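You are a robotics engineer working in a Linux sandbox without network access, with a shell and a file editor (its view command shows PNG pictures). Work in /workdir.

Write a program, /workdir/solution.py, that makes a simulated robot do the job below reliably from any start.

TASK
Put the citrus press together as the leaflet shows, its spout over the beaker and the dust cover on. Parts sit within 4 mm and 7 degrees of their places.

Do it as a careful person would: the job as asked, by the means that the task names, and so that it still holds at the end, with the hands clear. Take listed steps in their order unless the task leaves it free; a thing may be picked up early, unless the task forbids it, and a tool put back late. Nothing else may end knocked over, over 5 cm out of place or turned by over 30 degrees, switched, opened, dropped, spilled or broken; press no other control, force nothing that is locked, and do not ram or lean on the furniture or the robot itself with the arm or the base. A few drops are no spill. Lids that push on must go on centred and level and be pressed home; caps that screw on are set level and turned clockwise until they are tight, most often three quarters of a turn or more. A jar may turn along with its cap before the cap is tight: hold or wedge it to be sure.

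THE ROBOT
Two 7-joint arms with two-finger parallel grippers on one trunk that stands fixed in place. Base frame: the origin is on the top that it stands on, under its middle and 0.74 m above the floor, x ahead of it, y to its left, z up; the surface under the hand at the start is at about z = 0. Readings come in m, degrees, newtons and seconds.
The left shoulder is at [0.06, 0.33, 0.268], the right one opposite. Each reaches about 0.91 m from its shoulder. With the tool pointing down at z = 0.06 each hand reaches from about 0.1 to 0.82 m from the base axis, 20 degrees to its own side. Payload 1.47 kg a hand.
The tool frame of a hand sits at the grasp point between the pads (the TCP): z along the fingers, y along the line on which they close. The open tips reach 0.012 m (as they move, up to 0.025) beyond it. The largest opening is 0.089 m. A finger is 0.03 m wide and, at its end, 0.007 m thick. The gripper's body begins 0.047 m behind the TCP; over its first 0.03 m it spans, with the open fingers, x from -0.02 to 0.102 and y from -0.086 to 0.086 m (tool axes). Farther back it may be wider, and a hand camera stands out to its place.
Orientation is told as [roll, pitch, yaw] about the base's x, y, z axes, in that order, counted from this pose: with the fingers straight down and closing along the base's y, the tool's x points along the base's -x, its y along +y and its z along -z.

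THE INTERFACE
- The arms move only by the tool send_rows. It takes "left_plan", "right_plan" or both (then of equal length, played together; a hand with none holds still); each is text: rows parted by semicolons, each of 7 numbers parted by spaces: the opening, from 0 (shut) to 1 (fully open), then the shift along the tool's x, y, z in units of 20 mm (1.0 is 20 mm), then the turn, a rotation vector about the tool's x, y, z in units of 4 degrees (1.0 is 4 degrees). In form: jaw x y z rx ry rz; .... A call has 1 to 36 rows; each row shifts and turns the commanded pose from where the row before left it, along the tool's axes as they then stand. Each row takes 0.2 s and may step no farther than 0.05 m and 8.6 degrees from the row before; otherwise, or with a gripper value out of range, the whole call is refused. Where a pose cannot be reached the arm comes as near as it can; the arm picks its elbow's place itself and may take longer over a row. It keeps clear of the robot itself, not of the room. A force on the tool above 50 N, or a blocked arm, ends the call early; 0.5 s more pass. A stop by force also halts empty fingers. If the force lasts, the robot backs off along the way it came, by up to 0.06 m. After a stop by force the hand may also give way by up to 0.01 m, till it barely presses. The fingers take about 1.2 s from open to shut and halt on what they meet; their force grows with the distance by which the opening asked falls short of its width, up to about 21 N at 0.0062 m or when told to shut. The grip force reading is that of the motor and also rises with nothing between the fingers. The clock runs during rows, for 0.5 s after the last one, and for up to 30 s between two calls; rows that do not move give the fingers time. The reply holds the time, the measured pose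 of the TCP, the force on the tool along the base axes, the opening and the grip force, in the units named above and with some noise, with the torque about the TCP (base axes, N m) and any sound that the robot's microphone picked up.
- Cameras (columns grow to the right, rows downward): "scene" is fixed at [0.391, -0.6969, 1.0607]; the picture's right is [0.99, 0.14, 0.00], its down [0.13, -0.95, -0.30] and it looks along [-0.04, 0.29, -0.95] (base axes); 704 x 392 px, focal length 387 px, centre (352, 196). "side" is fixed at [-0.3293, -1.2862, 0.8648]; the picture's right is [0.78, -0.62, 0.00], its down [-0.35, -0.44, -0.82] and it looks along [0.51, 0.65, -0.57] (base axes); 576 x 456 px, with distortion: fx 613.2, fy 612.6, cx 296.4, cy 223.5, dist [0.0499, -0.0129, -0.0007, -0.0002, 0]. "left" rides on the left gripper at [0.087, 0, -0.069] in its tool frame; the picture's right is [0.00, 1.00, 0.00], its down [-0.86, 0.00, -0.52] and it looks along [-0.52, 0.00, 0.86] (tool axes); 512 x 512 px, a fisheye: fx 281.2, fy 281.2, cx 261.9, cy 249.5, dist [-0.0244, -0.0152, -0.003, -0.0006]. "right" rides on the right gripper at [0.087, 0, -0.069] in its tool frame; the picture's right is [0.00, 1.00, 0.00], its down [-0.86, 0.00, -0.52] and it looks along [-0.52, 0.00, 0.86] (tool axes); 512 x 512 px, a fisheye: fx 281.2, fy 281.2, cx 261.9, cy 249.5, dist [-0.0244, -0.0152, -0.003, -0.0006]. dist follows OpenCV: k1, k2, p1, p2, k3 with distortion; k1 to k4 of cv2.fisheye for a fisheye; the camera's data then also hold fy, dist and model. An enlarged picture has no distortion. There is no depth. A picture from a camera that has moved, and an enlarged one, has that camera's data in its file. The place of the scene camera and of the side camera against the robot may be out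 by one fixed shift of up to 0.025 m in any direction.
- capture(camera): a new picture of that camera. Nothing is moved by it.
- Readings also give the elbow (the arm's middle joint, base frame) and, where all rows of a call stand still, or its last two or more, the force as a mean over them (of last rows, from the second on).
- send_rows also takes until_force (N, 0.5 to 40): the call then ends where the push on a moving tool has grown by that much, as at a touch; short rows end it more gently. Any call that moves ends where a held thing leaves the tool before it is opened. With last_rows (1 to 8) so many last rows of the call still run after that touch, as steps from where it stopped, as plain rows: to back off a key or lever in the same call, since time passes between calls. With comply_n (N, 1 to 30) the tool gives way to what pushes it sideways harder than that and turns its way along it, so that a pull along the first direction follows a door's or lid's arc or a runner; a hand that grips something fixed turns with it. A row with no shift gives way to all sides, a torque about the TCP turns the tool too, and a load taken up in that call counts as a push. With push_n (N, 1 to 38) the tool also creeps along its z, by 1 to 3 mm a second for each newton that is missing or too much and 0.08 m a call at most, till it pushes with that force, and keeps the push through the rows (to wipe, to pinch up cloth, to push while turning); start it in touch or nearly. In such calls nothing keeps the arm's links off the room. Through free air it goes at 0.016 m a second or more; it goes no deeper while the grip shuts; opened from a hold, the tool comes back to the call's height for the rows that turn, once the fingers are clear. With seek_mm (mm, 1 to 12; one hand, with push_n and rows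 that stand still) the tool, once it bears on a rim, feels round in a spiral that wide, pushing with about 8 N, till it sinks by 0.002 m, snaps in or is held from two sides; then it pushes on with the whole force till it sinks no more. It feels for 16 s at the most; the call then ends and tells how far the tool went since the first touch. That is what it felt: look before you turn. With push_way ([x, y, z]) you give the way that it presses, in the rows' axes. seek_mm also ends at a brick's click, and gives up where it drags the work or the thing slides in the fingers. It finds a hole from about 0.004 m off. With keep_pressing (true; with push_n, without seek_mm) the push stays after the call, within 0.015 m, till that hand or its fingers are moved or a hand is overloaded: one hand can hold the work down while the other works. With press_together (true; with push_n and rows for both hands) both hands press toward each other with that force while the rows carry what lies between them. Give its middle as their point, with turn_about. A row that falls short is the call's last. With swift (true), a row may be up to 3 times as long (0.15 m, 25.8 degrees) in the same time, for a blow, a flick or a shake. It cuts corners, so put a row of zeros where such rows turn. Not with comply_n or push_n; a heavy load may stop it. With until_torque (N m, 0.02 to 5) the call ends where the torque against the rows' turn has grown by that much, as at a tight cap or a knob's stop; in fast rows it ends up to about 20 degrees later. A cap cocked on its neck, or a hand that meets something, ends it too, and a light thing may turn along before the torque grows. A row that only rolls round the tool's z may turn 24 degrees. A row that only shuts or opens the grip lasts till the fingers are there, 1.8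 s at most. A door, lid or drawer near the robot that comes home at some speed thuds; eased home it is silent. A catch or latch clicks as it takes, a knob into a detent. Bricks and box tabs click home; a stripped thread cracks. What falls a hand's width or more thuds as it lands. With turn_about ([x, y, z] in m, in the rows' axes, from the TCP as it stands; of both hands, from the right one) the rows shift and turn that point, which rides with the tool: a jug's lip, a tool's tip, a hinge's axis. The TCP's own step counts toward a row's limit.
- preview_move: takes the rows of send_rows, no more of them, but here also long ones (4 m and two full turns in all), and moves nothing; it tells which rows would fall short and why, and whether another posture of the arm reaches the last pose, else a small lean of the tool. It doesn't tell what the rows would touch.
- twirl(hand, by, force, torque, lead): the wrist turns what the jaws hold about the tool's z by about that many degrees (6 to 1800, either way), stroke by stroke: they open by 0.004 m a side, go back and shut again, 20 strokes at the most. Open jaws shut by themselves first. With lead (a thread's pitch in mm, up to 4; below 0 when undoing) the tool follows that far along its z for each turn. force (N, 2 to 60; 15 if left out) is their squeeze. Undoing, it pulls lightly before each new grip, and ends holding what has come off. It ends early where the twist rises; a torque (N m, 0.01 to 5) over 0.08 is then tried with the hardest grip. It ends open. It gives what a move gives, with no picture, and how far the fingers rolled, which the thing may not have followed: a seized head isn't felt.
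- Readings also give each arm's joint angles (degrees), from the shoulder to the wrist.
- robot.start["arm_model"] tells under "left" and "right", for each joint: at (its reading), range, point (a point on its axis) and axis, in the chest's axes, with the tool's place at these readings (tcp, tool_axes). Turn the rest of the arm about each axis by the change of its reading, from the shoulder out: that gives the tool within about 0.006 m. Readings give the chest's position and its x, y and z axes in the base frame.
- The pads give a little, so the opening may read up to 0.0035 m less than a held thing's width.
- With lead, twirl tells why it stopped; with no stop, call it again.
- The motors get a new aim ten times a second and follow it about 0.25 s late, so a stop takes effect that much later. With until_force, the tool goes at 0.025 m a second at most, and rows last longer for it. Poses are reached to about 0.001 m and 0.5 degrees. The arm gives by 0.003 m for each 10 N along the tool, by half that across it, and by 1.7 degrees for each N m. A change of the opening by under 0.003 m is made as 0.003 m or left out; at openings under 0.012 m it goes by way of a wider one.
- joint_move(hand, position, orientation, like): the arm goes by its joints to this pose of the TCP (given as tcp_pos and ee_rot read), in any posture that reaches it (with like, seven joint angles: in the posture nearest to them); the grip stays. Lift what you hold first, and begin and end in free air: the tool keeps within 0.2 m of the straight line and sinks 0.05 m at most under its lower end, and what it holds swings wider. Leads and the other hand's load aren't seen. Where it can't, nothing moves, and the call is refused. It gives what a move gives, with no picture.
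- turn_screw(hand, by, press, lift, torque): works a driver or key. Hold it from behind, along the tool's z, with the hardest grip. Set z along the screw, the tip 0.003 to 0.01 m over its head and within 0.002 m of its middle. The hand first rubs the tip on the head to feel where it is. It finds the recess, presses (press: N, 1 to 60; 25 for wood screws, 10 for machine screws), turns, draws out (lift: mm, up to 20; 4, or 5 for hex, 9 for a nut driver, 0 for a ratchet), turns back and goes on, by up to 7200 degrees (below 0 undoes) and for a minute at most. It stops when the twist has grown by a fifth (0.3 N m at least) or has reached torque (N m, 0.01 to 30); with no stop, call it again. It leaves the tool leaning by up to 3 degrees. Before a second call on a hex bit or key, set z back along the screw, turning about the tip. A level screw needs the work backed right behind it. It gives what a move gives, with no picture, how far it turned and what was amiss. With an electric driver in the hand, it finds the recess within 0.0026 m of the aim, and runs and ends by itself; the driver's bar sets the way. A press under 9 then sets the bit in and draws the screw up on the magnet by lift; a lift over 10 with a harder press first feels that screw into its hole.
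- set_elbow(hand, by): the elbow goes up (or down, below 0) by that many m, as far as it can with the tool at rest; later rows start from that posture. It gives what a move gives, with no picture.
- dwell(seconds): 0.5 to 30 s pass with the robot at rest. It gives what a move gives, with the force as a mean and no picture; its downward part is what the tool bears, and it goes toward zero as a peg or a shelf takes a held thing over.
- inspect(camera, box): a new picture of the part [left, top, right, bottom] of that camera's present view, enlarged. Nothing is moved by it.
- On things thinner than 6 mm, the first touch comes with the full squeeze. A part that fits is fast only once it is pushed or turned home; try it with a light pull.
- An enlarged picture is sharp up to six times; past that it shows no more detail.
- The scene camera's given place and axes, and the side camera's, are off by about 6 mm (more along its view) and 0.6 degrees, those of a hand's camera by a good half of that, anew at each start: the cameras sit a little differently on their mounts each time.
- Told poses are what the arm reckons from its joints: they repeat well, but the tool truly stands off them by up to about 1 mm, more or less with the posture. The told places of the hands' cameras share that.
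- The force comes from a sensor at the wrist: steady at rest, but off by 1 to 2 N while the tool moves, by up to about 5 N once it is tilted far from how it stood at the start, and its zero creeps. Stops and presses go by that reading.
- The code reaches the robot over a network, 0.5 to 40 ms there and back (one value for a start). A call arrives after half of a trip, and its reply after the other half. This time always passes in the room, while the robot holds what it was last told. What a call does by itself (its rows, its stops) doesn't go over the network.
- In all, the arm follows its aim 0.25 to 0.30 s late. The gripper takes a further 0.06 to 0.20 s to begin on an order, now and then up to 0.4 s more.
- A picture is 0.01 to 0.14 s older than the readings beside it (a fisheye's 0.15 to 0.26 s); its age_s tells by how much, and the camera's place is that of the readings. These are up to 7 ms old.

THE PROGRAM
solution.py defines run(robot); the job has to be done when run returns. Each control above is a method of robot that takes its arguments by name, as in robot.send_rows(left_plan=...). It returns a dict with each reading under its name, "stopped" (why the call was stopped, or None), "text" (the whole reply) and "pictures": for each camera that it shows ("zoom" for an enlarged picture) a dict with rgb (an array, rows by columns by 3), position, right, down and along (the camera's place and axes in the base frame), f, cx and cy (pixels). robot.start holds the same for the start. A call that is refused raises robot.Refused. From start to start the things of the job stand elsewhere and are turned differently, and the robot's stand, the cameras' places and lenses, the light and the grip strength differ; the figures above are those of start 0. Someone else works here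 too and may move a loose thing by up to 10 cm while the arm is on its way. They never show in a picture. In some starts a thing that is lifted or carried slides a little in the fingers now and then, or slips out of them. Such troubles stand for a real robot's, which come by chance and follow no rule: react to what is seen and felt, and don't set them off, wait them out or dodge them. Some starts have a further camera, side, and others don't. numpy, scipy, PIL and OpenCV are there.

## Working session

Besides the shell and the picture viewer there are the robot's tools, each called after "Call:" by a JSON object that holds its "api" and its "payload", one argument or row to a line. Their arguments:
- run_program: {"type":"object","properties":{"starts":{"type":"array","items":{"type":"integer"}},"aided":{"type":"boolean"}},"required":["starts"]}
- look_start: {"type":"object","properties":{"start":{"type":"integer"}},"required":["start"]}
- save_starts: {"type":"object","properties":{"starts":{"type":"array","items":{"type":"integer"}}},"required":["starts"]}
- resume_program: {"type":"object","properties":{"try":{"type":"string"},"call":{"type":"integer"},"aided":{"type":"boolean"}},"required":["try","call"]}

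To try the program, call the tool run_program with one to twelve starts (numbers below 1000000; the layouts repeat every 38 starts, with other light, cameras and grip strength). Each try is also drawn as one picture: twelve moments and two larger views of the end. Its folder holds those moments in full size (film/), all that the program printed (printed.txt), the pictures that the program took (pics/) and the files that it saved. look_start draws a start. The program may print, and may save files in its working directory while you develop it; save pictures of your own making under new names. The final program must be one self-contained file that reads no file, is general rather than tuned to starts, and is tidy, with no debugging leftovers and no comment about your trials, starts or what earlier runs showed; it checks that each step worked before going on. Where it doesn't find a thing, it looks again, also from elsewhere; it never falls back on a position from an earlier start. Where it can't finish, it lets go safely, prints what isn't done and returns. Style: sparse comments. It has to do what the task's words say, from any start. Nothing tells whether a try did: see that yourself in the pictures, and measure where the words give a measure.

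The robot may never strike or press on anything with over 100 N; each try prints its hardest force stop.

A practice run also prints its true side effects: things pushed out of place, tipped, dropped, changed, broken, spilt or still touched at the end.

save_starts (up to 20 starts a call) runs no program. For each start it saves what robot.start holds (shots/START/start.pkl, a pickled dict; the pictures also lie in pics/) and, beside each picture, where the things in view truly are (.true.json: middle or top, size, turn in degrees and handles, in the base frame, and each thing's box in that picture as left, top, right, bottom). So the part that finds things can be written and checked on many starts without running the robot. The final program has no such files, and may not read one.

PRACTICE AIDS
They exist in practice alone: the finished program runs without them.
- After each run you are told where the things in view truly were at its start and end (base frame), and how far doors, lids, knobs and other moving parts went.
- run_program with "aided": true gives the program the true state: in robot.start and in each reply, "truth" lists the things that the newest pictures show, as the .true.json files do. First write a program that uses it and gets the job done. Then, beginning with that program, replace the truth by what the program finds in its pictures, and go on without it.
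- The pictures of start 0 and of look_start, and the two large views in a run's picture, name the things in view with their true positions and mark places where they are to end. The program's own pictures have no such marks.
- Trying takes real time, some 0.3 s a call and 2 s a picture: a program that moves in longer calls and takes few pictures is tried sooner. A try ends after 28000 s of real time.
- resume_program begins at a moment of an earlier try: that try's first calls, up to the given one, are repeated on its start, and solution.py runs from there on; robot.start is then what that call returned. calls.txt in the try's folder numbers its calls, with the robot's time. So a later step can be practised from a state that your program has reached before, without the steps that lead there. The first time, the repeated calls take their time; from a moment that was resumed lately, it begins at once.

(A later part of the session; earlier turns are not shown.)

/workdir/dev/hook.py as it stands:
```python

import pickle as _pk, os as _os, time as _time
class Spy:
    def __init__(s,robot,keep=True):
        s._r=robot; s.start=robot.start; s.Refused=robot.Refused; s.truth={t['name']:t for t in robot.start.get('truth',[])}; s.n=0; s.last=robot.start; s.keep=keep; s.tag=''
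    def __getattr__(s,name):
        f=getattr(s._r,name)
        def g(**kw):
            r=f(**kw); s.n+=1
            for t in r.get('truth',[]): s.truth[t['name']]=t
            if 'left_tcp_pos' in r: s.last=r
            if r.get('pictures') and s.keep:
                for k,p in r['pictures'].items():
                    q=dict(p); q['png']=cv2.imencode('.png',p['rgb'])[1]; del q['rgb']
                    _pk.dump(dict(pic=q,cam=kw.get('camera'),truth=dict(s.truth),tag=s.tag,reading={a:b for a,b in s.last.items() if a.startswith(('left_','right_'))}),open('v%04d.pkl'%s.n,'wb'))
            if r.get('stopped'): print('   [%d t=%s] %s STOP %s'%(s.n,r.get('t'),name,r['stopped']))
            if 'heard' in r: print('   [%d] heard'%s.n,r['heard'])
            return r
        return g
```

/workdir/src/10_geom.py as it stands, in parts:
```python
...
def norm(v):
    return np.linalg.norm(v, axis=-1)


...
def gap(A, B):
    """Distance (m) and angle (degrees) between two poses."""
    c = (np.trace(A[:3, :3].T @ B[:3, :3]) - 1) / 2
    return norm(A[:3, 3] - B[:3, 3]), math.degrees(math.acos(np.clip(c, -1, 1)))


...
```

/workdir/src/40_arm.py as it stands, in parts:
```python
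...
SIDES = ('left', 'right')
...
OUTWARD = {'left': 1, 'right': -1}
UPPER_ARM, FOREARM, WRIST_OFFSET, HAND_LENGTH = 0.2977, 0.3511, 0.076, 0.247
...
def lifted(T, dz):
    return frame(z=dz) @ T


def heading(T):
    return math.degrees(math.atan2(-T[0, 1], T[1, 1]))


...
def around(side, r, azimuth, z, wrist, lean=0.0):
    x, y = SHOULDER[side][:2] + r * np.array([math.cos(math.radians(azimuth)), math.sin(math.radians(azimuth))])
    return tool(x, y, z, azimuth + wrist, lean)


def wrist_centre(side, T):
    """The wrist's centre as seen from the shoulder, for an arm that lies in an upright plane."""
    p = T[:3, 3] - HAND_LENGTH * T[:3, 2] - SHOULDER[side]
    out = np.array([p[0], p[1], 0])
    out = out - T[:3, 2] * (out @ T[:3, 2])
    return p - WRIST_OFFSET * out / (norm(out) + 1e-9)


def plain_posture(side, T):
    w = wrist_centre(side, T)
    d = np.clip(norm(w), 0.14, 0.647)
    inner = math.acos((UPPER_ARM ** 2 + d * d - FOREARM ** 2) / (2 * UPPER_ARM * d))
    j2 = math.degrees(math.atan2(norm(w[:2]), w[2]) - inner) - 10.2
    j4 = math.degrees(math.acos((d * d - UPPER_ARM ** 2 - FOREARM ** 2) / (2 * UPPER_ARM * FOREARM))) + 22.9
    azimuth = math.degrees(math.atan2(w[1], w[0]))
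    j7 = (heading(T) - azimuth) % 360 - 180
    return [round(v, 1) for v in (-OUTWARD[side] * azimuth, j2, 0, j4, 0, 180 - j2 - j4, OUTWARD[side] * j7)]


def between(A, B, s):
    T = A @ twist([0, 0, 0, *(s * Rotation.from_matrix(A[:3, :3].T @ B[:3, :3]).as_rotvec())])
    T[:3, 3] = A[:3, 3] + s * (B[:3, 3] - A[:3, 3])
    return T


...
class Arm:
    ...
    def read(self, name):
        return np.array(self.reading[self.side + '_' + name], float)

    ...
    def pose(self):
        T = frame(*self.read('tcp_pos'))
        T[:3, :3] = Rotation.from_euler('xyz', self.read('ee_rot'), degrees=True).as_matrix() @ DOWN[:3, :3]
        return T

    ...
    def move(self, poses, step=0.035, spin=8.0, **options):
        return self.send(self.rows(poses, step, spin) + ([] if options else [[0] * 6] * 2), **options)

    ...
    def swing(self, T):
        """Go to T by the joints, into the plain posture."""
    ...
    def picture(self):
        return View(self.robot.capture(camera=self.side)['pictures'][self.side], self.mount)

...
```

View /workdir/tmp/a.png

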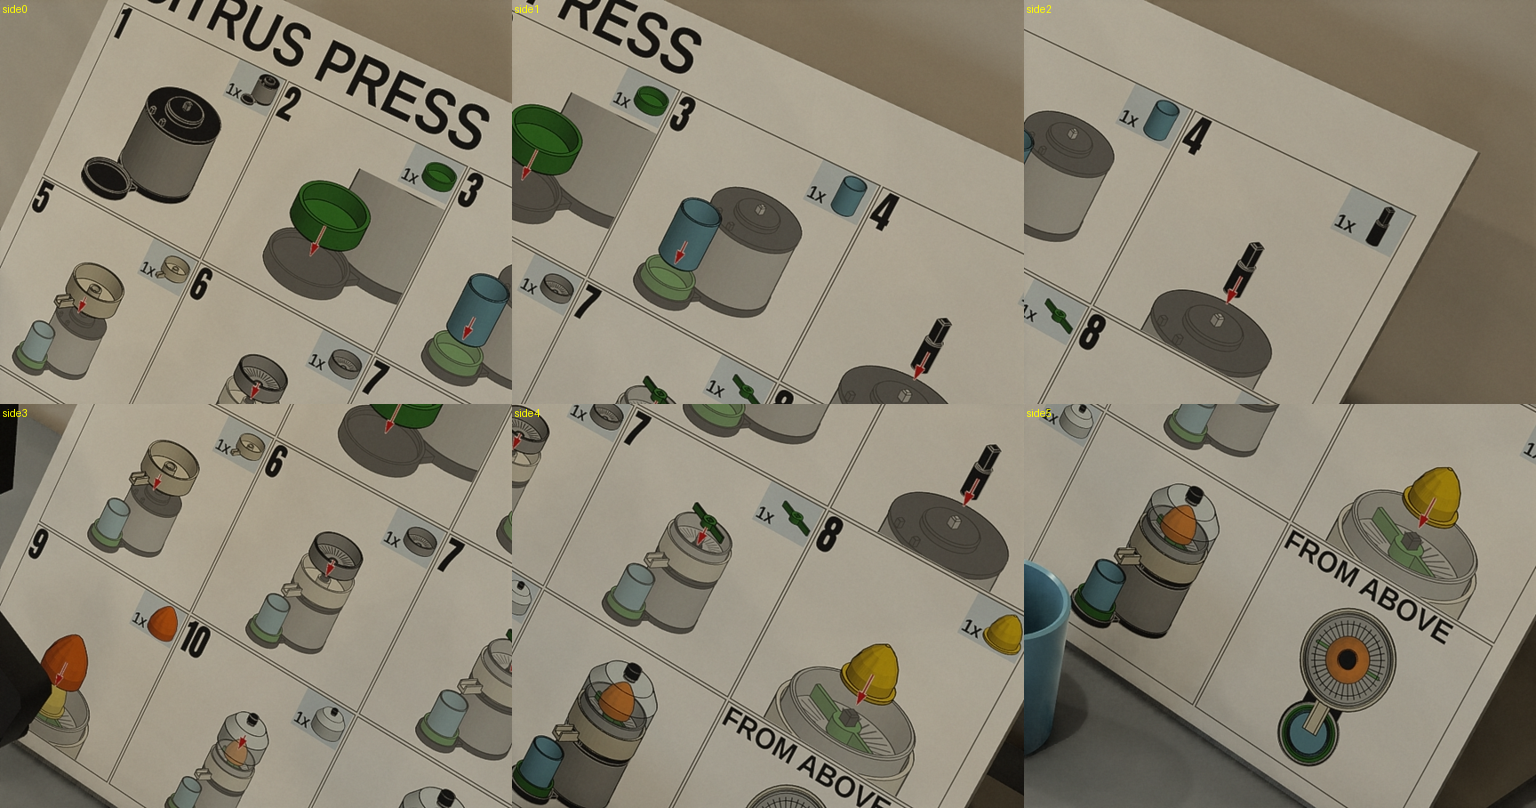

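```bash
cd /workdir && python - <<'E'
s=open('src/40_arm.py').read()
old=s[s.index('def plain_posture'):s.index('def between')]
new='''def plain_posture(side, T):
    """Joint angles with the elbow up and the arm in one upright plane."""
    w = wrist_centre(side, T)
    d = np.clip(norm(w), 0.14, 0.647)
    inner = math.acos((UPPER_ARM ** 2 + d * d - FOREARM ** 2) / (2 * UPPER_ARM * d))
    j2 = math.degrees(math.atan2(norm(w[:2]), w[2]) - inner) - 10.2
    j4 = math.degrees(math.acos((d * d - UPPER_ARM ** 2 - FOREARM ** 2) / (2 * UPPER_ARM * FOREARM))) + 22.9
    azimuth = math.degrees(math.atan2(w[1], w[0]))
    pitch = math.degrees(math.atan2(T[:2, 2] @ w[:2] / norm(w[:2]), -T[2, 2]))
    j7 = (heading(T) - azimuth) % 360 - 180
    return [round(v, 1) for v in (-OUTWARD[side] * azimuth, j2, 0, j4, 0, 180 - j2 - j4 - pitch, OUTWARD[side] * j7)]


'''
open('src/40_arm.py','w').write(s.replace(old,new))
E
cat > dev/e6.py <<'E'
def run(robot):
    robot=Spy(robot); A={s:Arm(robot,s) for s in SIDES}
    def sw(a,T,tag=''):
        t=robot.last['t']; ok=a.swing(T); print(a.side,tag,ok,round(robot.last['t']-t,1),np.round(a.read('joint angles')-plain_posture(a.side,T)),np.round(gap(a.pose,T),4))
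    park=lambda a: sw(a,around(a.side,0.4,OUTWARD[a.side]*90,0.35,180),'park')
    for a in A.values(): a.move([lifted(a.pose,0.38-a.pose[2,3])])
    park(A['right'])
    for side in SIDES:
        a=A[side]; o=OUTWARD[side]
        for az in (-55,0,55):
            sw(a,around(side,0.29,az*o,0.36,180,20)); robot.tag='survey'; a.picture()
        park(a)
E
cat src/10_geom.py src/20_parts.py src/40_arm.py dev/hook.py dev/e6.py > solution.py
```

```text
(no output)
```

Call:
{"api": "run_program", "payload": {
  "starts": [38,39,40,41,42,43,44,45,46,47],
  "aided": true
}}

```text
start 38: the program ran to its end; ended at 24 s after 17 calls; force stops 0; side effects: none; picture: runs/008_start38/film.png
truly, at the start (base frame, m): citrus press base middle [0.396, -0.301, 0.057], turned -81.0 degrees; drip dish middle [0.186, -0.214, 0.01], turned -125.0 degrees; juice beaker middle [0.468, -0.652, 0.033], turned 21.0 degrees; drive spindle middle [0.38, -0.19, 0.027], turned -73.0 degrees; spouted juice bowl middle [0.469, -0.029, 0.023], turned 177.0 degrees; pulp strainer middle [0.294, -0.062, 0.015], turned -29.0 degrees; pulp paddle middle [0.22, -0.402, 0.006], turned -179.0 degrees; small reamer cone middle [0.169, -0.327, 0.019], turned -138.0 degrees; large reamer cone middle [0.229, -0.57, 0.024], turned 174.0 degrees; dust cover middle [0.408, -0.463, 0.043], turned -98.0 degrees; oregano pot middle [0.425, 0.13, 0.043], turned -85.0 degrees; paprika pot middle [0.335, 0.13, 0.043], turned -82.0 degrees; terracotta sample middle [0.23, -0.9, 0.008], turned -85.0 degrees; brown mailer left inner wall middle [0.104, -0.917, 0.002], turned to 0.0 degrees (shut 90.0, open 0.0); pepper pot middle [0.35, 0.215, 0.043], turned -76.0 degrees; turmeric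 pot middle [0.44, 0.215, 0.043], turned -102.0 degrees
truly, at the end (base frame, m): citrus press base middle [0.396, -0.301, 0.057], turned -81.0 degrees; drip dish middle [0.186, -0.214, 0.01], turned -125.0 degrees; juice beaker middle [0.468, -0.652, 0.033], turned 21.0 degrees; drive spindle middle [0.38, -0.19, 0.027], turned -73.0 degrees; spouted juice bowl middle [0.469, -0.029, 0.023], turned 177.0 degrees; pulp strainer middle [0.294, -0.062, 0.015], turned -29.0 degrees; pulp paddle middle [0.22, -0.402, 0.006], turned -179.0 degrees; small reamer cone middle [0.169, -0.327, 0.019], turned -138.0 degrees; large reamer cone middle [0.229, -0.57, 0.024], turned 174.0 degrees; dust cover middle [0.408, -0.463, 0.043], turned -98.0 degrees; brown mailer left inner wall middle [0.104, -0.917, 0.002], turned to 0.0 degrees (shut 90.0, open 0.0); brown mailer left wall top middle [0.104, -0.949, 0.002], turned to 0.0 degrees (shut 90.0, open 0.0); terracotta sample middle [0.23, -0.9, 0.008], turned -85.0 degrees; cross divider middle [0.31, 0.61, 0.028], turned 0.0 degrees; sea salt tin middle [0.255, 0.5, 0.041], turned -87.0 degrees; brown mailer left outer wall middle [0.104, -0.982, 0.002], turned to -0.0 degrees (shut 90.0, open 0.0)
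truly, parts that move: brown mailer left inner wall turns from 90 (shut) to 0 (open) degrees: 0 at the start, 0 to 0 on the way, 0 at the end; brown mailer left wall top turns from 90 (shut) to 0 (open) degrees: 0 at the start, 0 to 0 on the way, 0 at the end; brown mailer left outer wall turns from 90 (shut) to 0 (open) degrees: -0 at the start, -0 to -0 on the way, -0 at the end
right park True 2.8 [ 4.  0. -4.  0. -1.  0.  1.] [0.0005 0.1414]
left  True 3.4 [-1.  0.  1.  0.  1. -0. -0.] [0.0004 0.2715]
left  True 1.9 [ 0. -0. -0.  0. -0. -0.  0.] [0.0004 0.1   ]
left  True 1.8 [ 2.  0. -1.  0. -1.  0.  1.] [0.0004 0.3   ]
left park True 2.4 [ 3. -0. -3.  0. -1. -0.  1.] [0.0005 0.1732]
right  True 3.5 [-1.  0.  1.  0.  1.  0. -1.] [0.0011 0.1522]
right  True 1.8 [ 0.  0. -0.  0. -0.  0. -0.] [0.0004 0.2   ]
right  True 1.9 [ 2.  0. -1. -0. -1.  0.  1.] [0.0005 0.2585]
right park True 1.6 [ 3. -0. -3.  0. -1. -0.  1.] [0.0015 0.2236]

start 39: the program ran to its end; ended at 26 s after 17 calls; force stops 0; side effects: none; picture: runs/008_start39/film.png
truly, at the start (base frame, m): citrus press base middle [0.388, 0.099, 0.057], turned -96.0 degrees; drip dish middle [0.255, 0.222, 0.01], turned -92.0 degrees; juice beaker middle [0.096, -0.081, 0.033], turned -68.0 degrees; drive spindle middle [0.268, -0.244, 0.027], turned 83.0 degrees; spouted juice bowl middle [0.508, 0.265, 0.023], turned -82.0 degrees; pulp strainer middle [0.217, 0.367, 0.015], turned -126.0 degrees; pulp paddle middle [0.38, -0.254, 0.006], turned -173.0 degrees; small reamer cone middle [0.309, -0.121, 0.019], turned -18.0 degrees; large reamer cone middle [0.151, 0.076, 0.024], turned -92.0 degrees; dust cover middle [0.445, -0.1, 0.043], turned -94.0 degrees; leaflet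 middle [0.64, -0.148, 0.133], turned -90.0 degrees
truly, at the end (base frame, m): citrus press base middle [0.388, 0.099, 0.057], turned -96.0 degrees; drip dish middle [0.255, 0.222, 0.01], turned -92.0 degrees; juice beaker middle [0.096, -0.081, 0.033], turned -68.0 degrees; drive spindle middle [0.268, -0.244, 0.027], turned 83.0 degrees; spouted juice bowl middle [0.508, 0.265, 0.023], turned -82.0 degrees; pulp strainer middle [0.217, 0.367, 0.015], turned -126.0 degrees; pulp paddle middle [0.38, -0.254, 0.006], turned -173.0 degrees; small reamer cone middle [0.309, -0.121, 0.019], turned -18.0 degrees; large reamer cone middle [0.151, 0.076, 0.024], turned -92.0 degrees; dust cover middle [0.445, -0.1, 0.043], turned -94.0 degrees; brown mailer front wall middle [0.02, -0.7, 0.002], turned to 0.0 degrees (shut 90.0, open 0.0); brown mailer middle [0.103, -0.7, 0.002], turned -90.0 degrees; brown mailer right front ear middle [0.021, -0.809, 0.002], turned to -0.0 degrees (shut 90.0, open 0.0); brown mailer right outer wall middle [0.103, -0.818, 0.002], turned to -0.0 degrees (shut 90.0, open 0.0); cumin pot middle [0.255, 0.7, 0.043], turned -96.0 degrees; brown mailer right wall top middle [0.103, -0.851, 0.002], turned to 0.0 degrees (shut 90.0, open 0.0)
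truly, parts that move: brown mailer front wall turns from 90 (shut) to 0 (open) degrees: 0 at the start, 0 to 0 on the way, 0 at the end; brown mailer right front ear turns from 90 (shut) to 0 (open) degrees: -0 at the start, -0 to -0 on the way, -0 at the end; brown mailer right outer wall turns from 90 (shut) to 0 (open) degrees: -0 at the start, -0 to -0 on the way, -0 at the end; brown mailer right wall top turns from 90 (shut) to 0 (open) degrees: 0 at the start, 0 to 0 on the way, 0 at the end; brown mailer back wall turns from 90 (shut) to 0 (open) degrees: -0 at the start, -0 to -0 on the way, -0 at the end; brown mailer left back ear turns from 90 (shut) to 0 (open) degrees: 0 at the start, 0 to 0 on the way, 0 at the end; brown mailer left lid wing turns from 90 (shut) to 0 (open) degrees: 0 at the start, 0 to 0 on the way, 0 at the end; brown mailer left outer wall turns from 90 (shut) to 0 (open) degrees: -0 at the start, -0 to -0 on the way, -0 at the end
right park True 3.8 [ 3.  0. -3.  0. -1.  0.  0.] [0.0005 0.2999]
left  True 3.4 [-0. -0.  0.  0.  0. -0. -0.] [0.0007 0.192 ]
left  True 1.9 [ 0.  0. -0. -0. -0.  0. -0.] [0.0009 0.1919]
left  True 1.9 [ 1.  0. -1. -0. -1.  0.  1.] [0.0006 0.1414]
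left park True 2.4 [ 3.  0. -2.  0. -1. -0.  0.] [0.0008 0.1414]
right  True 3.5 [-1.  0.  1. -0.  1.  0. -0.] [0.001 0.1  ]
right  True 1.9 [ 0.  0. -0. -0.  0.  0. -0.] [0.0009 0.2585]
right  True 1.9 [ 2. -0. -1.  0. -1. -0.  1.] [0.0009 0.2151]
right park True 2.4 [ 3. -0. -3.  0. -1. -0.  1.] [0.0013 0.1414]

start 40: the program ran to its end; ended at 26 s after 17 calls; force stops 0; side effects: none; picture: runs/008_start40/film.png
truly, at the start (base frame, m): citrus press base middle [0.578, 0.079, 0.057], turned 92.0 degrees; drip dish middle [0.191, -0.018, 0.01], turned -39.0 degrees; juice beaker middle [0.29, -0.403, 0.033], turned 142.0 degrees; drive spindle middle [0.25, 0.148, 0.027], turned 0.0 degrees; spouted juice bowl middle [0.486, 0.28, 0.023], turned -60.0 degrees; pulp strainer middle [0.126, 0.198, 0.015], turned -104.0 degrees; pulp paddle middle [0.275, -0.193, 0.006], turned 58.0 degrees; small reamer cone middle [0.37, -0.236, 0.019], turned 99.0 degrees; large reamer cone middle [0.137, -0.234, 0.024], turned 16.0 degrees; dust cover middle [0.395, -0.118, 0.043], turned -85.0 degrees; leaflet middle [0.621, -0.325, 0.133], turned -90.0 degrees; paprika pot middle [0.335, 0.43, 0.043], turned -82.0 degrees; oregano pot middle [0.425, 0.43, 0.043], turned -85.0 degrees
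truly, at the end (base frame, m): citrus press base middle [0.578, 0.079, 0.057], turned 92.0 degrees; drip dish middle [0.191, -0.018, 0.01], turned -39.0 degrees; juice beaker middle [0.29, -0.403, 0.033], turned 142.0 degrees; drive spindle middle [0.25, 0.148, 0.027], turned 0.0 degrees; spouted juice bowl middle [0.486, 0.28, 0.023], turned -60.0 degrees; pulp strainer middle [0.126, 0.198, 0.015], turned -104.0 degrees; pulp paddle middle [0.275, -0.193, 0.006], turned 58.0 degrees; small reamer cone middle [0.37, -0.236, 0.019], turned 99.0 degrees; large reamer cone middle [0.137, -0.234, 0.024], turned 16.0 degrees; dust cover middle [0.395, -0.118, 0.043], turned -85.0 degrees; brown mailer left front ear middle [0.021, -0.691, 0.002], turned to -0.0 degrees (shut 90.0, open 0.0); brown mailer left outer wall middle [0.104, -0.682, 0.002], turned to -0.0 degrees (shut 90.0, open 0.0); brown mailer front wall middle [0.02, -0.8, 0.002], turned to 0.0 degrees (shut 90.0, open 0.0); brown mailer middle [0.104, -0.8, 0.002], turned -90.0 degrees; brown mailer left wall top middle [0.104, -0.649, 0.002], turned to 0.0 degrees (shut 90.0, open 0.0); brown mailer left inner wall middle [0.104, -0.617, 0.002], turned to 0.0 degrees (shut 90.0, open 0.0)
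truly, parts that move: brown mailer left front ear turns from 90 (shut) to 0 (open) degrees: -0 at the start, -0 to -0 on the way, -0 at the end; brown mailer left outer wall turns from 90 (shut) to 0 (open) degrees: -0 at the start, -0 to -0 on the way, -0 at the end; brown mailer front wall turns from 90 (shut) to 0 (open) degrees: 0 at the start, 0 to 0 on the way, 0 at the end; brown mailer left wall top turns from 90 (shut) to 0 (open) degrees: 0 at the start, 0 to 0 on the way, 0 at the end; brown mailer left inner wall turns from 90 (shut) to 0 (open) degrees: 0 at the start, 0 to 0 on the way, 0 at the end; brown mailer left back ear turns from 90 (shut) to 0 (open) degrees: 0 at the start, 0 to 0 on the way, 0 at the end; brown mailer left lid wing turns from 90 (shut) to 0 (open) degrees: 0 at the start, 0 to 0 on the way, 0 at the end
right park True 3.9 [ 3. -0. -3.  0. -1. -0.  0.] [0.0005 0.1733]
left  True 3.5 [-1. -0.  1.  0.  0. -0. -0.] [2.000e-04 3.221e-01]
left  True 1.9 [ 0. -0. -0.  0.  0. -0. -0.] [0.001  0.2828]
left  True 2.0 [ 2.  0. -1.  0. -1. -0.  1.] [0.0008 0.1906]
left park True 2.3 [ 3.  0. -3.  0. -1.  0.  1.] [0.0015 0.245 ]
right  True 3.6 [-1.  0.  0.  0.  1. -0. -0.] [0.001  0.1906]
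right  True 1.8 [-0.  0. -0.  0.  0. -0. -0.] [0.0008 0.1   ]
right  True 1.9 [ 2.  0. -1. -0. -1.  0.  1.] [0.0005 0.3837]
right park True 1.7 [ 4.  0. -3.  0. -1. -0.  0.] [0.0008 0.2236]

start 41: the program ran to its end; ended at 24 s after 17 calls; force stops 0; side effects: none; picture: runs/008_start41/film.png
truly, at the start (base frame, m): citrus press base middle [0.383, 0.033, 0.057], turned -98.0 degrees; drip dish middle [0.166, 0.156, 0.01], turned -23.0 degrees; juice beaker middle [0.416, -0.315, 0.033], turned 0.0 degrees; drive spindle middle [0.48, -0.275, 0.027], turned -7.0 degrees; spouted juice bowl middle [0.484, 0.235, 0.023], turned 25.0 degrees; pulp strainer middle [0.217, 0.291, 0.015], turned 15.0 degrees; pulp paddle middle [0.187, -0.049, 0.006], turned -70.0 degrees; small reamer cone middle [0.142, -0.21, 0.019], turned 175.0 degrees; large reamer cone middle [0.271, -0.229, 0.024], turned 120.0 degrees; dust cover middle [0.39, -0.13, 0.043], turned -87.0 degrees; leaflet middle [0.622, -0.228, 0.133], turned -94.0 degrees; paprika pot middle [0.335, 0.43, 0.043], turned -82.0 degrees; oregano pot middle [0.425, 0.43, 0.043], turned -85.0 degrees
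truly, at the end (base frame, m): citrus press base middle [0.383, 0.033, 0.057], turned -98.0 degrees; drip dish middle [0.166, 0.156, 0.01], turned -23.0 degrees; juice beaker middle [0.416, -0.315, 0.033], turned 0.0 degrees; drive spindle middle [0.48, -0.275, 0.027], turned -7.0 degrees; spouted juice bowl middle [0.484, 0.235, 0.023], turned 25.0 degrees; pulp strainer middle [0.217, 0.291, 0.015], turned 15.0 degrees; pulp paddle middle [0.187, -0.049, 0.006], turned -70.0 degrees; small reamer cone middle [0.142, -0.21, 0.019], turned 175.0 degrees; large reamer cone middle [0.271, -0.229, 0.024], turned 120.0 degrees; dust cover middle [0.39, -0.13, 0.043], turned -87.0 degrees; brown mailer left front ear middle [0.021, -0.691, 0.002], turned to -0.0 degrees (shut 90.0, open 0.0); brown mailer left outer wall middle [0.103, -0.682, 0.002], turned to -0.0 degrees (shut 90.0, open 0.0); brown mailer front wall middle [0.02, -0.8, 0.002], turned to 0.0 degrees (shut 90.0, open 0.0); brown mailer middle [0.103, -0.8, 0.002], turned -90.0 degrees; brown mailer left wall top middle [0.103, -0.649, 0.002], turned to 0.0 degrees (shut 90.0, open 0.0); brown mailer left inner wall middle [0.103, -0.617, 0.002], turned to 0.0 degrees (shut 90.0, open 0.0)
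truly, parts that move: brown mailer left front ear turns from 90 (shut) to 0 (open) degrees: -0 at the start, -0 to -0 on the way, -0 at the end; brown mailer left outer wall turns from 90 (shut) to 0 (open) degrees: -0 at the start, -0 to -0 on the way, -0 at the end; brown mailer front wall turns from 90 (shut) to 0 (open) degrees: 0 at the start, 0 to 0 on the way, 0 at the end; brown mailer left wall top turns from 90 (shut) to 0 (open) degrees: 0 at the start, 0 to 0 on the way, 0 at the end; brown mailer left inner wall turns from 90 (shut) to 0 (open) degrees: 0 at the start, 0 to 0 on the way, 0 at the end; brown mailer left back ear turns from 90 (shut) to 0 (open) degrees: 0 at the start, 0 to 0 on the way, 0 at the end; brown mailer left lid wing turns from 90 (shut) to 0 (open) degrees: 0 at the start, 0 to 0 on the way, 0 at the end
right park True 4.0 [ 3.  0. -3.  0. -0.  0.  0.] [0.0006 0.245 ]
left  True 3.5 [-1.  0.  0.  0.  1.  0. -1.] [0.0005 0.1638]
left  True 1.9 [-0.  0.  0. -0.  0.  0.  0.] [0.0008 0.2764]
left  True 1.8 [ 1.  0. -1.  0. -1. -0.  1.] [0.0005 0.2151]
left park True 1.5 [ 3.  0. -2. -0. -0.  0.  1.] [0.0013 0.3743]
right  True 3.5 [-0.  0.  0.  0.  0.  0. -0.] [0.0005 0.1414]
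right  True 1.8 [ 0.  0. -0. -0. -0.  0. -0.] [0.0007 0.1414]
right  True 1.9 [ 1.  0. -1. -0. -1.  0.  1.] [0.0006 0.1522]
right park True 1.6 [ 3.  0. -2.  0. -1. -0.  1.] [0.001  0.1414]

start 42: the program ran to its end; ended at 26 s after 17 calls; force stops 0; side effects: none; picture: runs/008_start42/film.png
truly, at the start (base frame, m): citrus press base middle [0.375, 0.034, 0.057], turned -86.0 degrees; drip dish middle [0.186, -0.171, 0.01], turned 157.0 degrees; juice beaker middle [0.422, -0.349, 0.033], turned -54.0 degrees; drive spindle middle [0.235, -0.019, 0.027], turned -157.0 degrees; spouted juice bowl middle [0.46, 0.287, 0.023], turned -8.0 degrees; pulp strainer middle [0.282, 0.222, 0.015], turned -94.0 degrees; pulp paddle middle [0.155, 0.057, 0.006], turned 139.0 degrees; small reamer cone middle [0.333, -0.114, 0.019], turned 95.0 degrees; large reamer cone middle [0.309, -0.239, 0.024], turned 173.0 degrees; dust cover middle [0.435, -0.155, 0.043], turned -90.0 degrees; leaflet middle [0.617, -0.284, 0.133], turned -91.0 degrees
truly, at the end (base frame, m): citrus press base middle [0.375, 0.034, 0.057], turned -86.0 degrees; drip dish middle [0.186, -0.171, 0.01], turned 157.0 degrees; juice beaker middle [0.422, -0.349, 0.033], turned -54.0 degrees; drive spindle middle [0.235, -0.019, 0.027], turned -157.0 degrees; spouted juice bowl middle [0.46, 0.287, 0.023], turned -8.0 degrees; pulp strainer middle [0.282, 0.222, 0.015], turned -94.0 degrees; pulp paddle middle [0.155, 0.057, 0.006], turned 139.0 degrees; small reamer cone middle [0.333, -0.114, 0.019], turned 95.0 degrees; large reamer cone middle [0.309, -0.239, 0.024], turned 173.0 degrees; dust cover middle [0.435, -0.155, 0.043], turned -90.0 degrees;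 brown mailer left front ear middle [0.021, -0.691, 0.002], turned to -0.0 degrees (shut 90.0, open 0.0); brown mailer left outer wall middle [0.104, -0.682, 0.002], turned to -0.0 degrees (shut 90.0, open 0.0); brown mailer front wall middle [0.02, -0.8, 0.002], turned to 0.0 degrees (shut 90.0, open 0.0); brown mailer middle [0.104, -0.8, 0.002], turned -90.0 degrees; brown mailer left wall top middle [0.104, -0.649, 0.002], turned to 0.0 degrees (shut 90.0, open 0.0); brown mailer left inner wall middle [0.104, -0.617, 0.002], turned to 0.0 degrees (shut 90.0, open 0.0)
truly, parts that move: brown mailer left outer wall turns from 90 (shut) to 0 (open) degrees: -0 at the start, -0 to -0 on the way, -0 at the end; brown mailer left wall top turns from 90 (shut) to 0 (open) degrees: 0 at the start, 0 to 0 on the way, 0 at the end; brown mailer left inner wall turns from 90 (shut) to 0 (open) degrees: 0 at the start, 0 to 0 on the way, 0 at the end; brown mailer left back ear turns from 90 (shut) to 0 (open) degrees: 0 at the start, 0 to 0 on the way, 0 at the end; brown mailer back wall turns from 90 (shut) to 0 (open) degrees: -0 at the start, -0 to -0 on the way, -0 at the end; brown mailer left front ear turns from 90 (shut) to 0 (open) degrees: -0 at the start, -0 to -0 on the way, -0 at the end; brown mailer front wall turns from 90 (shut) to 0 (open) degrees: 0 at the start, 0 to 0 on the way, 0 at the end; brown mailer left lid wing turns from 90 (shut) to 0 (open) degrees: 0 at the start, 0 to 0 on the way, 0 at the end
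right park True 4.0 [ 3. -0. -3.  0. -1. -0.  1.] [0.0004 0.2236]
left  True 3.5 [-1.  0.  0.  0.  1. -0. -0.] [0.0008 0.2   ]
left  True 1.9 [ 0.  0. -0.  0.  0.  0.  0.] [0.0004 0.1147]
left  True 1.8 [ 2.  0. -1. -0. -1.  0.  1.] [0.0005 0.2714]
left park True 2.4 [ 3. -0. -3.  0. -1. -0.  1.] [0.0009 0.1414]
right  True 3.5 [-1.  0.  0.  0.  1. -0. -0.] [0.0004 0.2294]
right  True 1.9 [ 0.  0. -0. -0.  0.  0. -0.] [0.0006 0.2236]
right  True 1.8 [ 2.  0. -1. -0. -1.  0.  1.] [0.0004 0.3213]
right park True 2.4 [ 4. -0. -3.  0. -1. -0.  1.] [0.0021 0.2828]

start 43: the program ran to its end; ended at 25 s after 17 calls; force stops 0; side effects: none; picture: runs/008_start43/film.png
truly, at the start (base frame, m): citrus press base middle [0.361, 0.139, 0.057], turned 122.0 degrees; drip dish middle [0.169, 0.078, 0.01], turned 178.0 degrees; juice beaker middle [0.303, -0.099, 0.033], turned 169.0 degrees; drive spindle middle [0.208, 0.313, 0.027], turned 98.0 degrees; spouted juice bowl middle [0.5, 0.361, 0.023], turned 78.0 degrees; pulp strainer middle [0.295, 0.357, 0.015], turned -92.0 degrees; pulp paddle middle [0.355, -0.315, 0.006], turned 179.0 degrees; small reamer cone middle [0.197, -0.026, 0.019], turned -58.0 degrees; large reamer cone middle [0.254, -0.218, 0.024], turned -19.0 degrees; dust cover middle [0.435, -0.099, 0.043], turned -64.0 degrees; leaflet middle [0.634, -0.17, 0.133], turned -90.0 degrees; oregano pot middle [0.425, 0.53, 0.043], turned -85.0 degrees; paprika pot middle [0.335, 0.53, 0.043], turned -82.0 degrees
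truly, at the end (base frame, m): citrus press base middle [0.361, 0.139, 0.057], turned 122.0 degrees; drip dish middle [0.169, 0.078, 0.01], turned 178.0 degrees; juice beaker middle [0.303, -0.099, 0.033], turned 169.0 degrees; drive spindle middle [0.208, 0.313, 0.027], turned 98.0 degrees; spouted juice bowl middle [0.5, 0.361, 0.023], turned 78.0 degrees; pulp strainer middle [0.295, 0.357, 0.015], turned -92.0 degrees; pulp paddle middle [0.355, -0.315, 0.006], turned 179.0 degrees; small reamer cone middle [0.197, -0.026, 0.019], turned -58.0 degrees; large reamer cone middle [0.254, -0.218, 0.024], turned -19.0 degrees; dust cover middle [0.435, -0.099, 0.043], turned -64.0 degrees; brown mailer front wall middle [0.02, -0.7, 0.002], turned to 0.0 degrees (shut 90.0, open 0.0); brown mailer middle [0.104, -0.7, 0.002], turned -90.0 degrees; brown mailer right front ear middle [0.021, -0.809, 0.002], turned to -0.0 degrees (shut 90.0, open 0.0); brown mailer right outer wall middle [0.104, -0.818, 0.002], turned to -0.0 degrees (shut 90.0, open 0.0); cumin pot middle [0.255, 0.7, 0.043], turned -96.0 degrees; brown mailer right wall top middle [0.104, -0.851, 0.002], turned to 0.0 degrees (shut 90.0, open 0.0)
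truly, parts that move: brown mailer back wall turns from 90 (shut) to 0 (open) degrees: -0 at the start, -0 to -0 on the way, -0 at the end; brown mailer left outer wall turns from 90 (shut) to 0 (open) degrees: -0 at the start, -0 to -0 on the way, -0 at the end; brown mailer left wall top turns from 90 (shut) to 0 (open) degrees: 0 at the start, 0 to 0 on the way, 0 at the end; brown mailer left back ear turns from 90 (shut) to 0 (open) degrees: 0 at the start, 0 to 0 on the way, 0 at the end; brown mailer lid turns from 90 (shut) to 0 (open) degrees: -0 at the start, -0 to -0 on the way, -0 at the end; brown mailer front wall turns from 90 (shut) to 0 (open) degrees: 0 at the start, 0 to 0 on the way, 0 at the end; brown mailer right outer wall turns from 90 (shut) to 0 (open) degrees: -0 at the start, -0 to -0 on the way, -0 at the end; brown mailer left front ear turns from 90 (shut) to 0 (open) degrees: -0 at the start, -0 to -0 on the way, -0 at the end
right park True 4.0 [ 4.  0. -3.  0. -1. -0.  1.] [0.0009 0.1   ]
left  True 3.8 [-1. -0.  0.  0.  1.  0. -1.] [0.0005 0.1   ]
left  True 1.9 [ 0. -0. -0.  0.  0. -0.  0.] [0.0006 0.3041]
left  True 1.8 [ 1.  0. -1. -0. -1.  0.  1.] [0.0008 0.2153]
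left park True 1.7 [ 3.  0. -3.  0. -0. -0.  0.] [0.0009 0.3162]
right  True 3.5 [-1.  0.  1. -0.  1.  0. -1.] [0.0008 0.3046]
right  True 1.9 [ 0.  0. -0.  0.  0. -0. -0.] [2.000e-04 4.256e-01]
right  True 1.9 [ 1.  0. -1. -0. -1.  0.  1.] [0.0004 0.2828]
right park True 1.7 [ 3.  0. -3.  0. -1. -0.  1.] [0.0004 0.2236]

start 44: the program ran to its end; ended at 25 s after 17 calls; force stops 0; side effects: none; picture: runs/008_start44/film.png
truly, at the start (base frame, m): citrus press base middle [0.438, -0.089, 0.057], turned -179.0 degrees; drip dish middle [0.356, 0.083, 0.01], turned 9.0 degrees; juice beaker middle [0.275, -0.087, 0.033], turned -58.0 degrees; drive spindle middle [0.314, 0.201, 0.027], turned 25.0 degrees; spouted juice bowl middle [0.539, 0.194, 0.023], turned -79.0 degrees; pulp strainer middle [0.285, 0.299, 0.015], turned -84.0 degrees; pulp paddle middle [0.187, 0.099, 0.006], turned -134.0 degrees; small reamer cone middle [0.282, -0.204, 0.019], turned 132.0 degrees; large reamer cone middle [0.41, -0.271, 0.024], turned -74.0 degrees; dust cover middle [0.129, -0.105, 0.043], turned -85.0 degrees; leaflet middle [0.63, -0.326, 0.133], turned -87.0 degrees; paprika pot middle [0.335, 0.43, 0.043], turned -82.0 degrees; oregano pot middle [0.425, 0.43, 0.043], turned -85.0 degrees
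truly, at the end (base frame, m): citrus press base middle [0.438, -0.089, 0.057], turned -179.0 degrees; drip dish middle [0.356, 0.083, 0.01], turned 9.0 degrees; juice beaker middle [0.275, -0.087, 0.033], turned -58.0 degrees; drive spindle middle [0.314, 0.201, 0.027], turned 25.0 degrees; spouted juice bowl middle [0.539, 0.194, 0.023], turned -79.0 degrees; pulp strainer middle [0.285, 0.299, 0.015], turned -84.0 degrees; pulp paddle middle [0.187, 0.099, 0.006], turned -134.0 degrees; small reamer cone middle [0.282, -0.204, 0.019], turned 132.0 degrees; large reamer cone middle [0.41, -0.271, 0.024], turned -74.0 degrees; dust cover middle [0.129, -0.105, 0.043], turned -85.0 degrees; brown mailer left front ear middle [0.021, -0.691, 0.002], turned to -0.0 degrees (shut 90.0, open 0.0); brown mailer left outer wall middle [0.103, -0.682, 0.002], turned to -0.0 degrees (shut 90.0, open 0.0); brown mailer front wall middle [0.02, -0.8, 0.002], turned to 0.0 degrees (shut 90.0, open 0.0); brown mailer middle [0.103, -0.8, 0.002], turned -90.0 degrees; brown mailer left wall top middle [0.103, -0.649, 0.002], turned to 0.0 degrees (shut 90.0, open 0.0); brown mailer left inner wall middle [0.103, -0.617, 0.002], turned to 0.0 degrees (shut 90.0, open 0.0)
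truly, parts that move: brown mailer left front ear turns from 90 (shut) to 0 (open) degrees: -0 at the start, -0 to -0 on the way, -0 at the end; brown mailer left outer wall turns from 90 (shut) to 0 (open) degrees: -0 at the start, -0 to -0 on the way, -0 at the end; brown mailer front wall turns from 90 (shut) to 0 (open) degrees: 0 at the start, 0 to 0 on the way, 0 at the end; brown mailer left wall top turns from 90 (shut) to 0 (open) degrees: 0 at the start, 0 to 0 on the way, 0 at the end; brown mailer left inner wall turns from 90 (shut) to 0 (open) degrees: 0 at the start, 0 to 0 on the way, 0 at the end; brown mailer left back ear turns from 90 (shut) to 0 (open) degrees: 0 at the start, 0 to 0 on the way, 0 at the end; brown mailer left lid wing turns from 90 (shut) to 0 (open) degrees: 0 at the start, 0 to 0 on the way, 0 at the end
right park True 4.0 [ 3.  0. -3.  0. -1. -0.  1.] [0.0008 0.1   ]
left  True 3.4 [-1.  0.  0. -0.  1.  0. -1.] [0.0003 0.2236]
left  True 1.9 [ 0. -0. -0.  0.  0. -0.  0.] [0.0007 0.2236]
left  True 1.8 [ 2.  0. -1.  0. -1.  0.  1.] [0.0007 0.1147]
left park True 1.6 [ 3.  0. -3. -0. -1.  0.  1.] [0.0013 0.1414]
right  True 3.5 [-1. -0.  1.  0.  0. -0. -1.] [0.0004 0.2819]
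right  True 1.8 [ 0.  0. -0. -0. -0.  0. -0.] [0.0005 0.3556]
right  True 1.9 [ 2.  0. -1. -0. -1.  0.  1.] [0.0007 0.2306]
right park True 2.3 [ 3. -0. -2.  0. -1. -0.  1.] [0.0012 0.1414]

start 45: the program ran to its end; ended at 25 s after 17 calls; force stops 0; side effects: none; picture: runs/008_start45/film.png
truly, at the start (base frame, m): citrus press base middle [0.452, 0.056, 0.057], turned -100.0 degrees; drip dish middle [0.158, 0.08, 0.01], turned 165.0 degrees; juice beaker middle [0.417, -0.341, 0.033], turned -157.0 degrees; drive spindle middle [0.224, -0.087, 0.027], turned 135.0 degrees; spouted juice bowl middle [0.432, 0.274, 0.023], turned -157.0 degrees; pulp strainer middle [0.224, 0.267, 0.015], turned -87.0 degrees; pulp paddle middle [0.213, -0.241, 0.006], turned 158.0 degrees; small reamer cone middle [0.258, 0.057, 0.019], turned 105.0 degrees; large reamer cone middle [0.125, -0.026, 0.024], turned 38.0 degrees; dust cover middle [0.424, -0.128, 0.043], turned -83.0 degrees; leaflet middle [0.627, -0.252, 0.133], turned -87.0 degrees; paprika pot middle [0.335, 0.43, 0.043], turned -82.0 degrees; oregano pot middle [0.425, 0.43, 0.043], turned -85.0 degrees
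truly, at the end (base frame, m): citrus press base middle [0.452, 0.056, 0.057], turned -100.0 degrees; drip dish middle [0.158, 0.08, 0.01], turned 165.0 degrees; juice beaker middle [0.417, -0.341, 0.033], turned -157.0 degrees; drive spindle middle [0.224, -0.087, 0.027], turned 135.0 degrees; spouted juice bowl middle [0.432, 0.274, 0.023], turned -157.0 degrees; pulp strainer middle [0.224, 0.267, 0.015], turned -87.0 degrees; pulp paddle middle [0.213, -0.241, 0.006], turned 158.0 degrees; small reamer cone middle [0.258, 0.057, 0.019], turned 105.0 degrees; large reamer cone middle [0.125, -0.026, 0.024], turned 38.0 degrees; dust cover middle [0.424, -0.128, 0.043], turned -83.0 degrees; brown mailer left front ear middle [0.021, -0.691, 0.002], turned to -0.0 degrees (shut 90.0, open 0.0); brown mailer left outer wall middle [0.103, -0.682, 0.002], turned to -0.0 degrees (shut 90.0, open 0.0); brown mailer front wall middle [0.02, -0.8, 0.002], turned to 0.0 degrees (shut 90.0, open 0.0); brown mailer middle [0.103, -0.8, 0.002], turned -90.0 degrees; brown mailer left wall top middle [0.103, -0.649, 0.002], turned to 0.0 degrees (shut 90.0, open 0.0); brown mailer left inner wall middle [0.103, -0.617, 0.002], turned to 0.0 degrees (shut 90.0, open 0.0)
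truly, parts that move: brown mailer left front ear turns from 90 (shut) to 0 (open) degrees: -0 at the start, -0 to -0 on the way, -0 at the end; brown mailer left outer wall turns from 90 (shut) to 0 (open) degrees: -0 at the start, -0 to -0 on the way, -0 at the end; brown mailer front wall turns from 90 (shut) to 0 (open) degrees: 0 at the start, 0 to 0 on the way, 0 at the end; brown mailer left wall top turns from 90 (shut) to 0 (open) degrees: 0 at the start, 0 to 0 on the way, 0 at the end; brown mailer left inner wall turns from 90 (shut) to 0 (open) degrees: 0 at the start, 0 to 0 on the way, 0 at the end; brown mailer left back ear turns from 90 (shut) to 0 (open) degrees: 0 at the start, 0 to 0 on the way, 0 at the end; brown mailer left lid wing turns from 90 (shut) to 0 (open) degrees: 0 at the start, 0 to 0 on the way, 0 at the end
right park True 3.7 [ 3. -0. -3.  0. -1. -0.  1.] [0.0007 0.1414]
left  True 3.5 [-1.  0.  0. -0.  1.  0. -1.] [0.0005 0.2504]
left  True 1.8 [ 0.  0. -0.  0.  0. -0. -0.] [0.0006 0.1   ]
left  True 1.8 [ 2.  0. -1.  0. -1. -0.  1.] [0.0007 0.299 ]
left park True 2.4 [ 3. -0. -2.  0. -1. -0.  1.] [0.0013 0.2236]
right  True 3.5 [-1.  0.  0. -0.  1.  0. -1.] [0.0011 0.2   ]
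right  True 1.8 [ 0.  0. -0. -0.  0.  0.  0.] [0.0006 0.2983]
right  True 1.8 [ 1. -0. -1.  0. -1. -0.  1.] [0.0008 0.2828]
right park True 2.4 [ 3. -0. -2.  0. -1. -0.  1.] [0.0013 0.2   ]

start 46: the program ran to its end; ended at 26 s after 17 calls; force stops 0; side effects: none; picture: runs/008_start46/film.png
truly, at the start (base frame, m): citrus press base middle [0.174, 0.009, 0.057], turned 177.0 degrees; drip dish middle [0.155, 0.217, 0.01], turned 48.0 degrees; juice beaker middle [0.395, -0.013, 0.033], turned -160.0 degrees; drive spindle middle [0.363, -0.419, 0.027], turned 116.0 degrees; spouted juice bowl middle [0.496, 0.145, 0.023], turned 11.0 degrees; pulp strainer middle [0.324, 0.265, 0.015], turned -80.0 degrees; pulp paddle middle [0.315, 0.032, 0.006], turned 73.0 degrees; small reamer cone middle [0.175, -0.174, 0.019], turned 20.0 degrees; large reamer cone middle [0.233, -0.269, 0.024], turned -118.0 degrees; dust cover middle [0.372, -0.193, 0.043], turned -91.0 degrees; leaflet middle [0.636, -0.312, 0.133], turned -91.0 degrees; oregano pot middle [0.425, 0.43, 0.043], turned -85.0 degrees; paprika pot middle [0.335, 0.43, 0.043], turned -82.0 degrees; turmeric pot middle [0.44, 0.515, 0.043], turned -102.0 degrees; pepper pot middle [0.35, 0.515, 0.043], turned -76.0 degrees
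truly, at the end (base frame, m): citrus press base middle [0.174, 0.009, 0.057], turned 177.0 degrees; drip dish middle [0.155, 0.217, 0.01], turned 48.0 degrees; juice beaker middle [0.395, -0.013, 0.033], turned -160.0 degrees; drive spindle middle [0.363, -0.419, 0.027], turned 116.0 degrees; spouted juice bowl middle [0.496, 0.145, 0.023], turned 11.0 degrees; pulp strainer middle [0.324, 0.265, 0.015], turned -80.0 degrees; pulp paddle middle [0.315, 0.032, 0.006], turned 73.0 degrees; small reamer cone middle [0.175, -0.174, 0.019], turned 20.0 degrees; large reamer cone middle [0.233, -0.269, 0.024], turned -118.0 degrees; dust cover middle [0.372, -0.193, 0.043], turned -91.0 degrees; brown mailer left front ear middle [0.021, -0.691, 0.002], turned to -0.0 degrees (shut 90.0, open 0.0); brown mailer left outer wall middle [0.104, -0.682, 0.002], turned to -0.0 degrees (shut 90.0, open 0.0); brown mailer front wall middle [0.02, -0.8, 0.002], turned to 0.0 degrees (shut 90.0, open 0.0); brown mailer middle [0.104, -0.8, 0.002], turned -90.0 degrees; brown mailer left wall top middle [0.104, -0.649, 0.002], turned to 0.0 degrees (shut 90.0, open 0.0); brown mailer left inner wall middle [0.104, -0.617, 0.002], turned to 0.0 degrees (shut 90.0, open 0.0)
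truly, parts that move: brown mailer left front ear turns from 90 (shut) to 0 (open) degrees: -0 at the start, -0 to -0 on the way, -0 at the end; brown mailer left outer wall turns from 90 (shut) to 0 (open) degrees: -0 at the start, -0 to -0 on the way, -0 at the end; brown mailer front wall turns from 90 (shut) to 0 (open) degrees: 0 at the start, 0 to 0 on the way, 0 at the end; brown mailer left wall top turns from 90 (shut) to 0 (open) degrees: 0 at the start, 0 to 0 on the way, 0 at the end; brown mailer left inner wall turns from 90 (shut) to 0 (open) degrees: 0 at the start, 0 to 0 on the way, 0 at the end; brown mailer left back ear turns from 90 (shut) to 0 (open) degrees: 0 at the start, 0 to 0 on the way, 0 at the end; brown mailer left lid wing turns from 90 (shut) to 0 (open) degrees: 0 at the start, 0 to 0 on the way, 0 at the end
right park True 4.0 [ 3.  0. -3.  0. -1. -0.  0.] [0.0003 0.1   ]
left  True 3.7 [-1.  0.  0.  0.  1. -0. -1.] [0.0003 0.299 ]
left  True 1.9 [ 0.  0. -0.  0. -0.  0. -0.] [0.0006 0.2   ]
left  True 1.8 [ 2.  0. -1. -0. -1.  0.  1.] [0.0006 0.2   ]
left park True 2.4 [ 3.  0. -3.  0. -0. -0.  1.] [0.0019 0.2999]
right  True 3.5 [-1.  0.  1. -0.  1.  0. -1.] [0.0005 0.3162]
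right  True 1.9 [-0.  0.  0.  0.  0.  0. -0.] [0.0008 0.1522]
right  True 1.9 [ 1.  0. -1. -0. -1.  0.  1.] [0.0005 0.1522]
right park True 1.7 [ 3.  0. -3.  0. -1. -0.  1.] [0.0007 0.1   ]

start 47: the program ran to its end; ended at 24 s after 17 calls; force stops 0; side effects: none; picture: runs/008_start47/film.png
truly, at the start (base frame, m): citrus press base middle [0.394, -0.014, 0.057], turned -89.0 degrees; drip dish middle [0.186, 0.052, 0.01], turned -70.0 degrees; juice beaker middle [0.267, -0.192, 0.033], turned -79.0 degrees; drive spindle middle [0.363, -0.369, 0.027], turned 13.0 degrees; spouted juice bowl middle [0.475, 0.195, 0.023], turned 1.0 degrees; pulp strainer middle [0.184, 0.192, 0.015], turned -29.0 degrees; pulp paddle middle [0.105, -0.153, 0.006], turned -163.0 degrees; small reamer cone middle [0.339, -0.309, 0.019], turned -65.0 degrees; large reamer cone middle [0.436, -0.296, 0.024], turned 24.0 degrees; dust cover middle [0.419, -0.155, 0.043], turned -89.0 degrees; brown mailer left lid wing middle [0.269, -0.701, 0.002], turned to 0.0 degrees (shut 90.0, open 0.0); terracotta sample middle [0.23, -0.6, 0.008], turned -85.0 degrees; brown mailer left back ear middle [0.186, -0.691, 0.002], turned to 0.0 degrees (shut 90.0, open 0.0); brown mailer lid middle [0.269, -0.8, 0.002], turned to -0.0 degrees (shut 90.0, open 0.0); brown mailer tuck flap middle [0.347, -0.8, 0.002], turned to -0.0 degrees (shut 90.0, open 0.0); brown mailer back wall middle [0.187, -0.8, 0.002], turned to -0.0 degrees (shut 90.0, open 0.0)
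truly, at the end (base frame, m): citrus press base middle [0.394, -0.014, 0.057], turned -89.0 degrees; drip dish middle [0.186, 0.052, 0.01], turned -70.0 degrees; juice beaker middle [0.267, -0.192, 0.033], turned -79.0 degrees; drive spindle middle [0.363, -0.369, 0.027], turned 13.0 degrees; spouted juice bowl middle [0.475, 0.195, 0.023], turned 1.0 degrees; pulp strainer middle [0.184, 0.192, 0.015], turned -29.0 degrees; pulp paddle middle [0.105, -0.153, 0.006], turned -163.0 degrees; small reamer cone middle [0.339, -0.309, 0.019], turned -65.0 degrees; large reamer cone middle [0.436, -0.296, 0.024], turned 24.0 degrees; dust cover middle [0.419, -0.155, 0.043], turned -89.0 degrees; brown mailer left front ear middle [0.021, -0.691, 0.002], turned to -0.0 degrees (shut 90.0, open 0.0); brown mailer left outer wall middle [0.103, -0.682, 0.002], turned to -0.0 degrees (shut 90.0, open 0.0); brown mailer front wall middle [0.02, -0.8, 0.002], turned to 0.0 degrees (shut 90.0, open 0.0); brown mailer middle [0.103, -0.8, 0.002], turned -90.0 degrees; brown mailer left wall top middle [0.103, -0.649, 0.002], turned to 0.0 degrees (shut 90.0, open 0.0); brown mailer left inner wall middle [0.103, -0.617, 0.002], turned to 0.0 degrees (shut 90.0, open 0.0)
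truly, parts that move: brown mailer left lid wing turns from 90 (shut) to 0 (open) degrees: 0 at the start, 0 to 0 on the way, 0 at the end; brown mailer left back ear turns from 90 (shut) to 0 (open) degrees: 0 at the start, 0 to 0 on the way, 0 at the end; brown mailer lid turns from 90 (shut) to 0 (open) degrees: -0 at the start, -0 to -0 on the way, -0 at the end; brown mailer tuck flap turns from 90 (shut) to 0 (open) degrees: -0 at the start, -0 to -0 on the way, -0 at the end; brown mailer back wall turns from 90 (shut) to 0 (open) degrees: -0 at the start, -0 to -0 on the way, -0 at the end; brown mailer left front ear turns from 90 (shut) to 0 (open) degrees: -0 at the start, -0 to -0 on the way, -0 at the end; brown mailer left outer wall turns from 90 (shut) to 0 (open) degrees: -0 at the start, -0 to -0 on the way, -0 at the end; brown mailer front wall turns from 90 (shut) to 0 (open) degrees: 0 at the start, 0 to 0 on the way, 0 at the end
right park True 3.2 [ 3.  0. -3.  0. -1. -0.  1.] [0.0004 0.1   ]
left  True 3.3 [-1. -0.  0.  0.  1.  0. -1.] [0.0007 0.1638]
left  True 1.9 [ 0.  0. -0.  0. -0. -0. -0.] [0.0006 0.1906]
left  True 1.8 [ 2.  0. -1.  0. -1. -0.  1.] [0.0008 0.1414]
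left park True 2.3 [ 4. -0. -3.  0. -1. -0.  1.] [0.0009 0.1   ]
right  True 3.5 [-1.  0.  0.  0.  0. -0. -0.] [0.0006 0.2151]
right  True 1.8 [-0. -0.  0.  0. -0.  0.  0.] [0.0008 0.192 ]
right  True 1.8 [ 1. -0. -1.  0. -1.  0.  1.] [0.0005 0.2151]
right park True 1.5 [ 3.  0. -3. -0. -1.  0.  1.] [0.002  0.3162]
```

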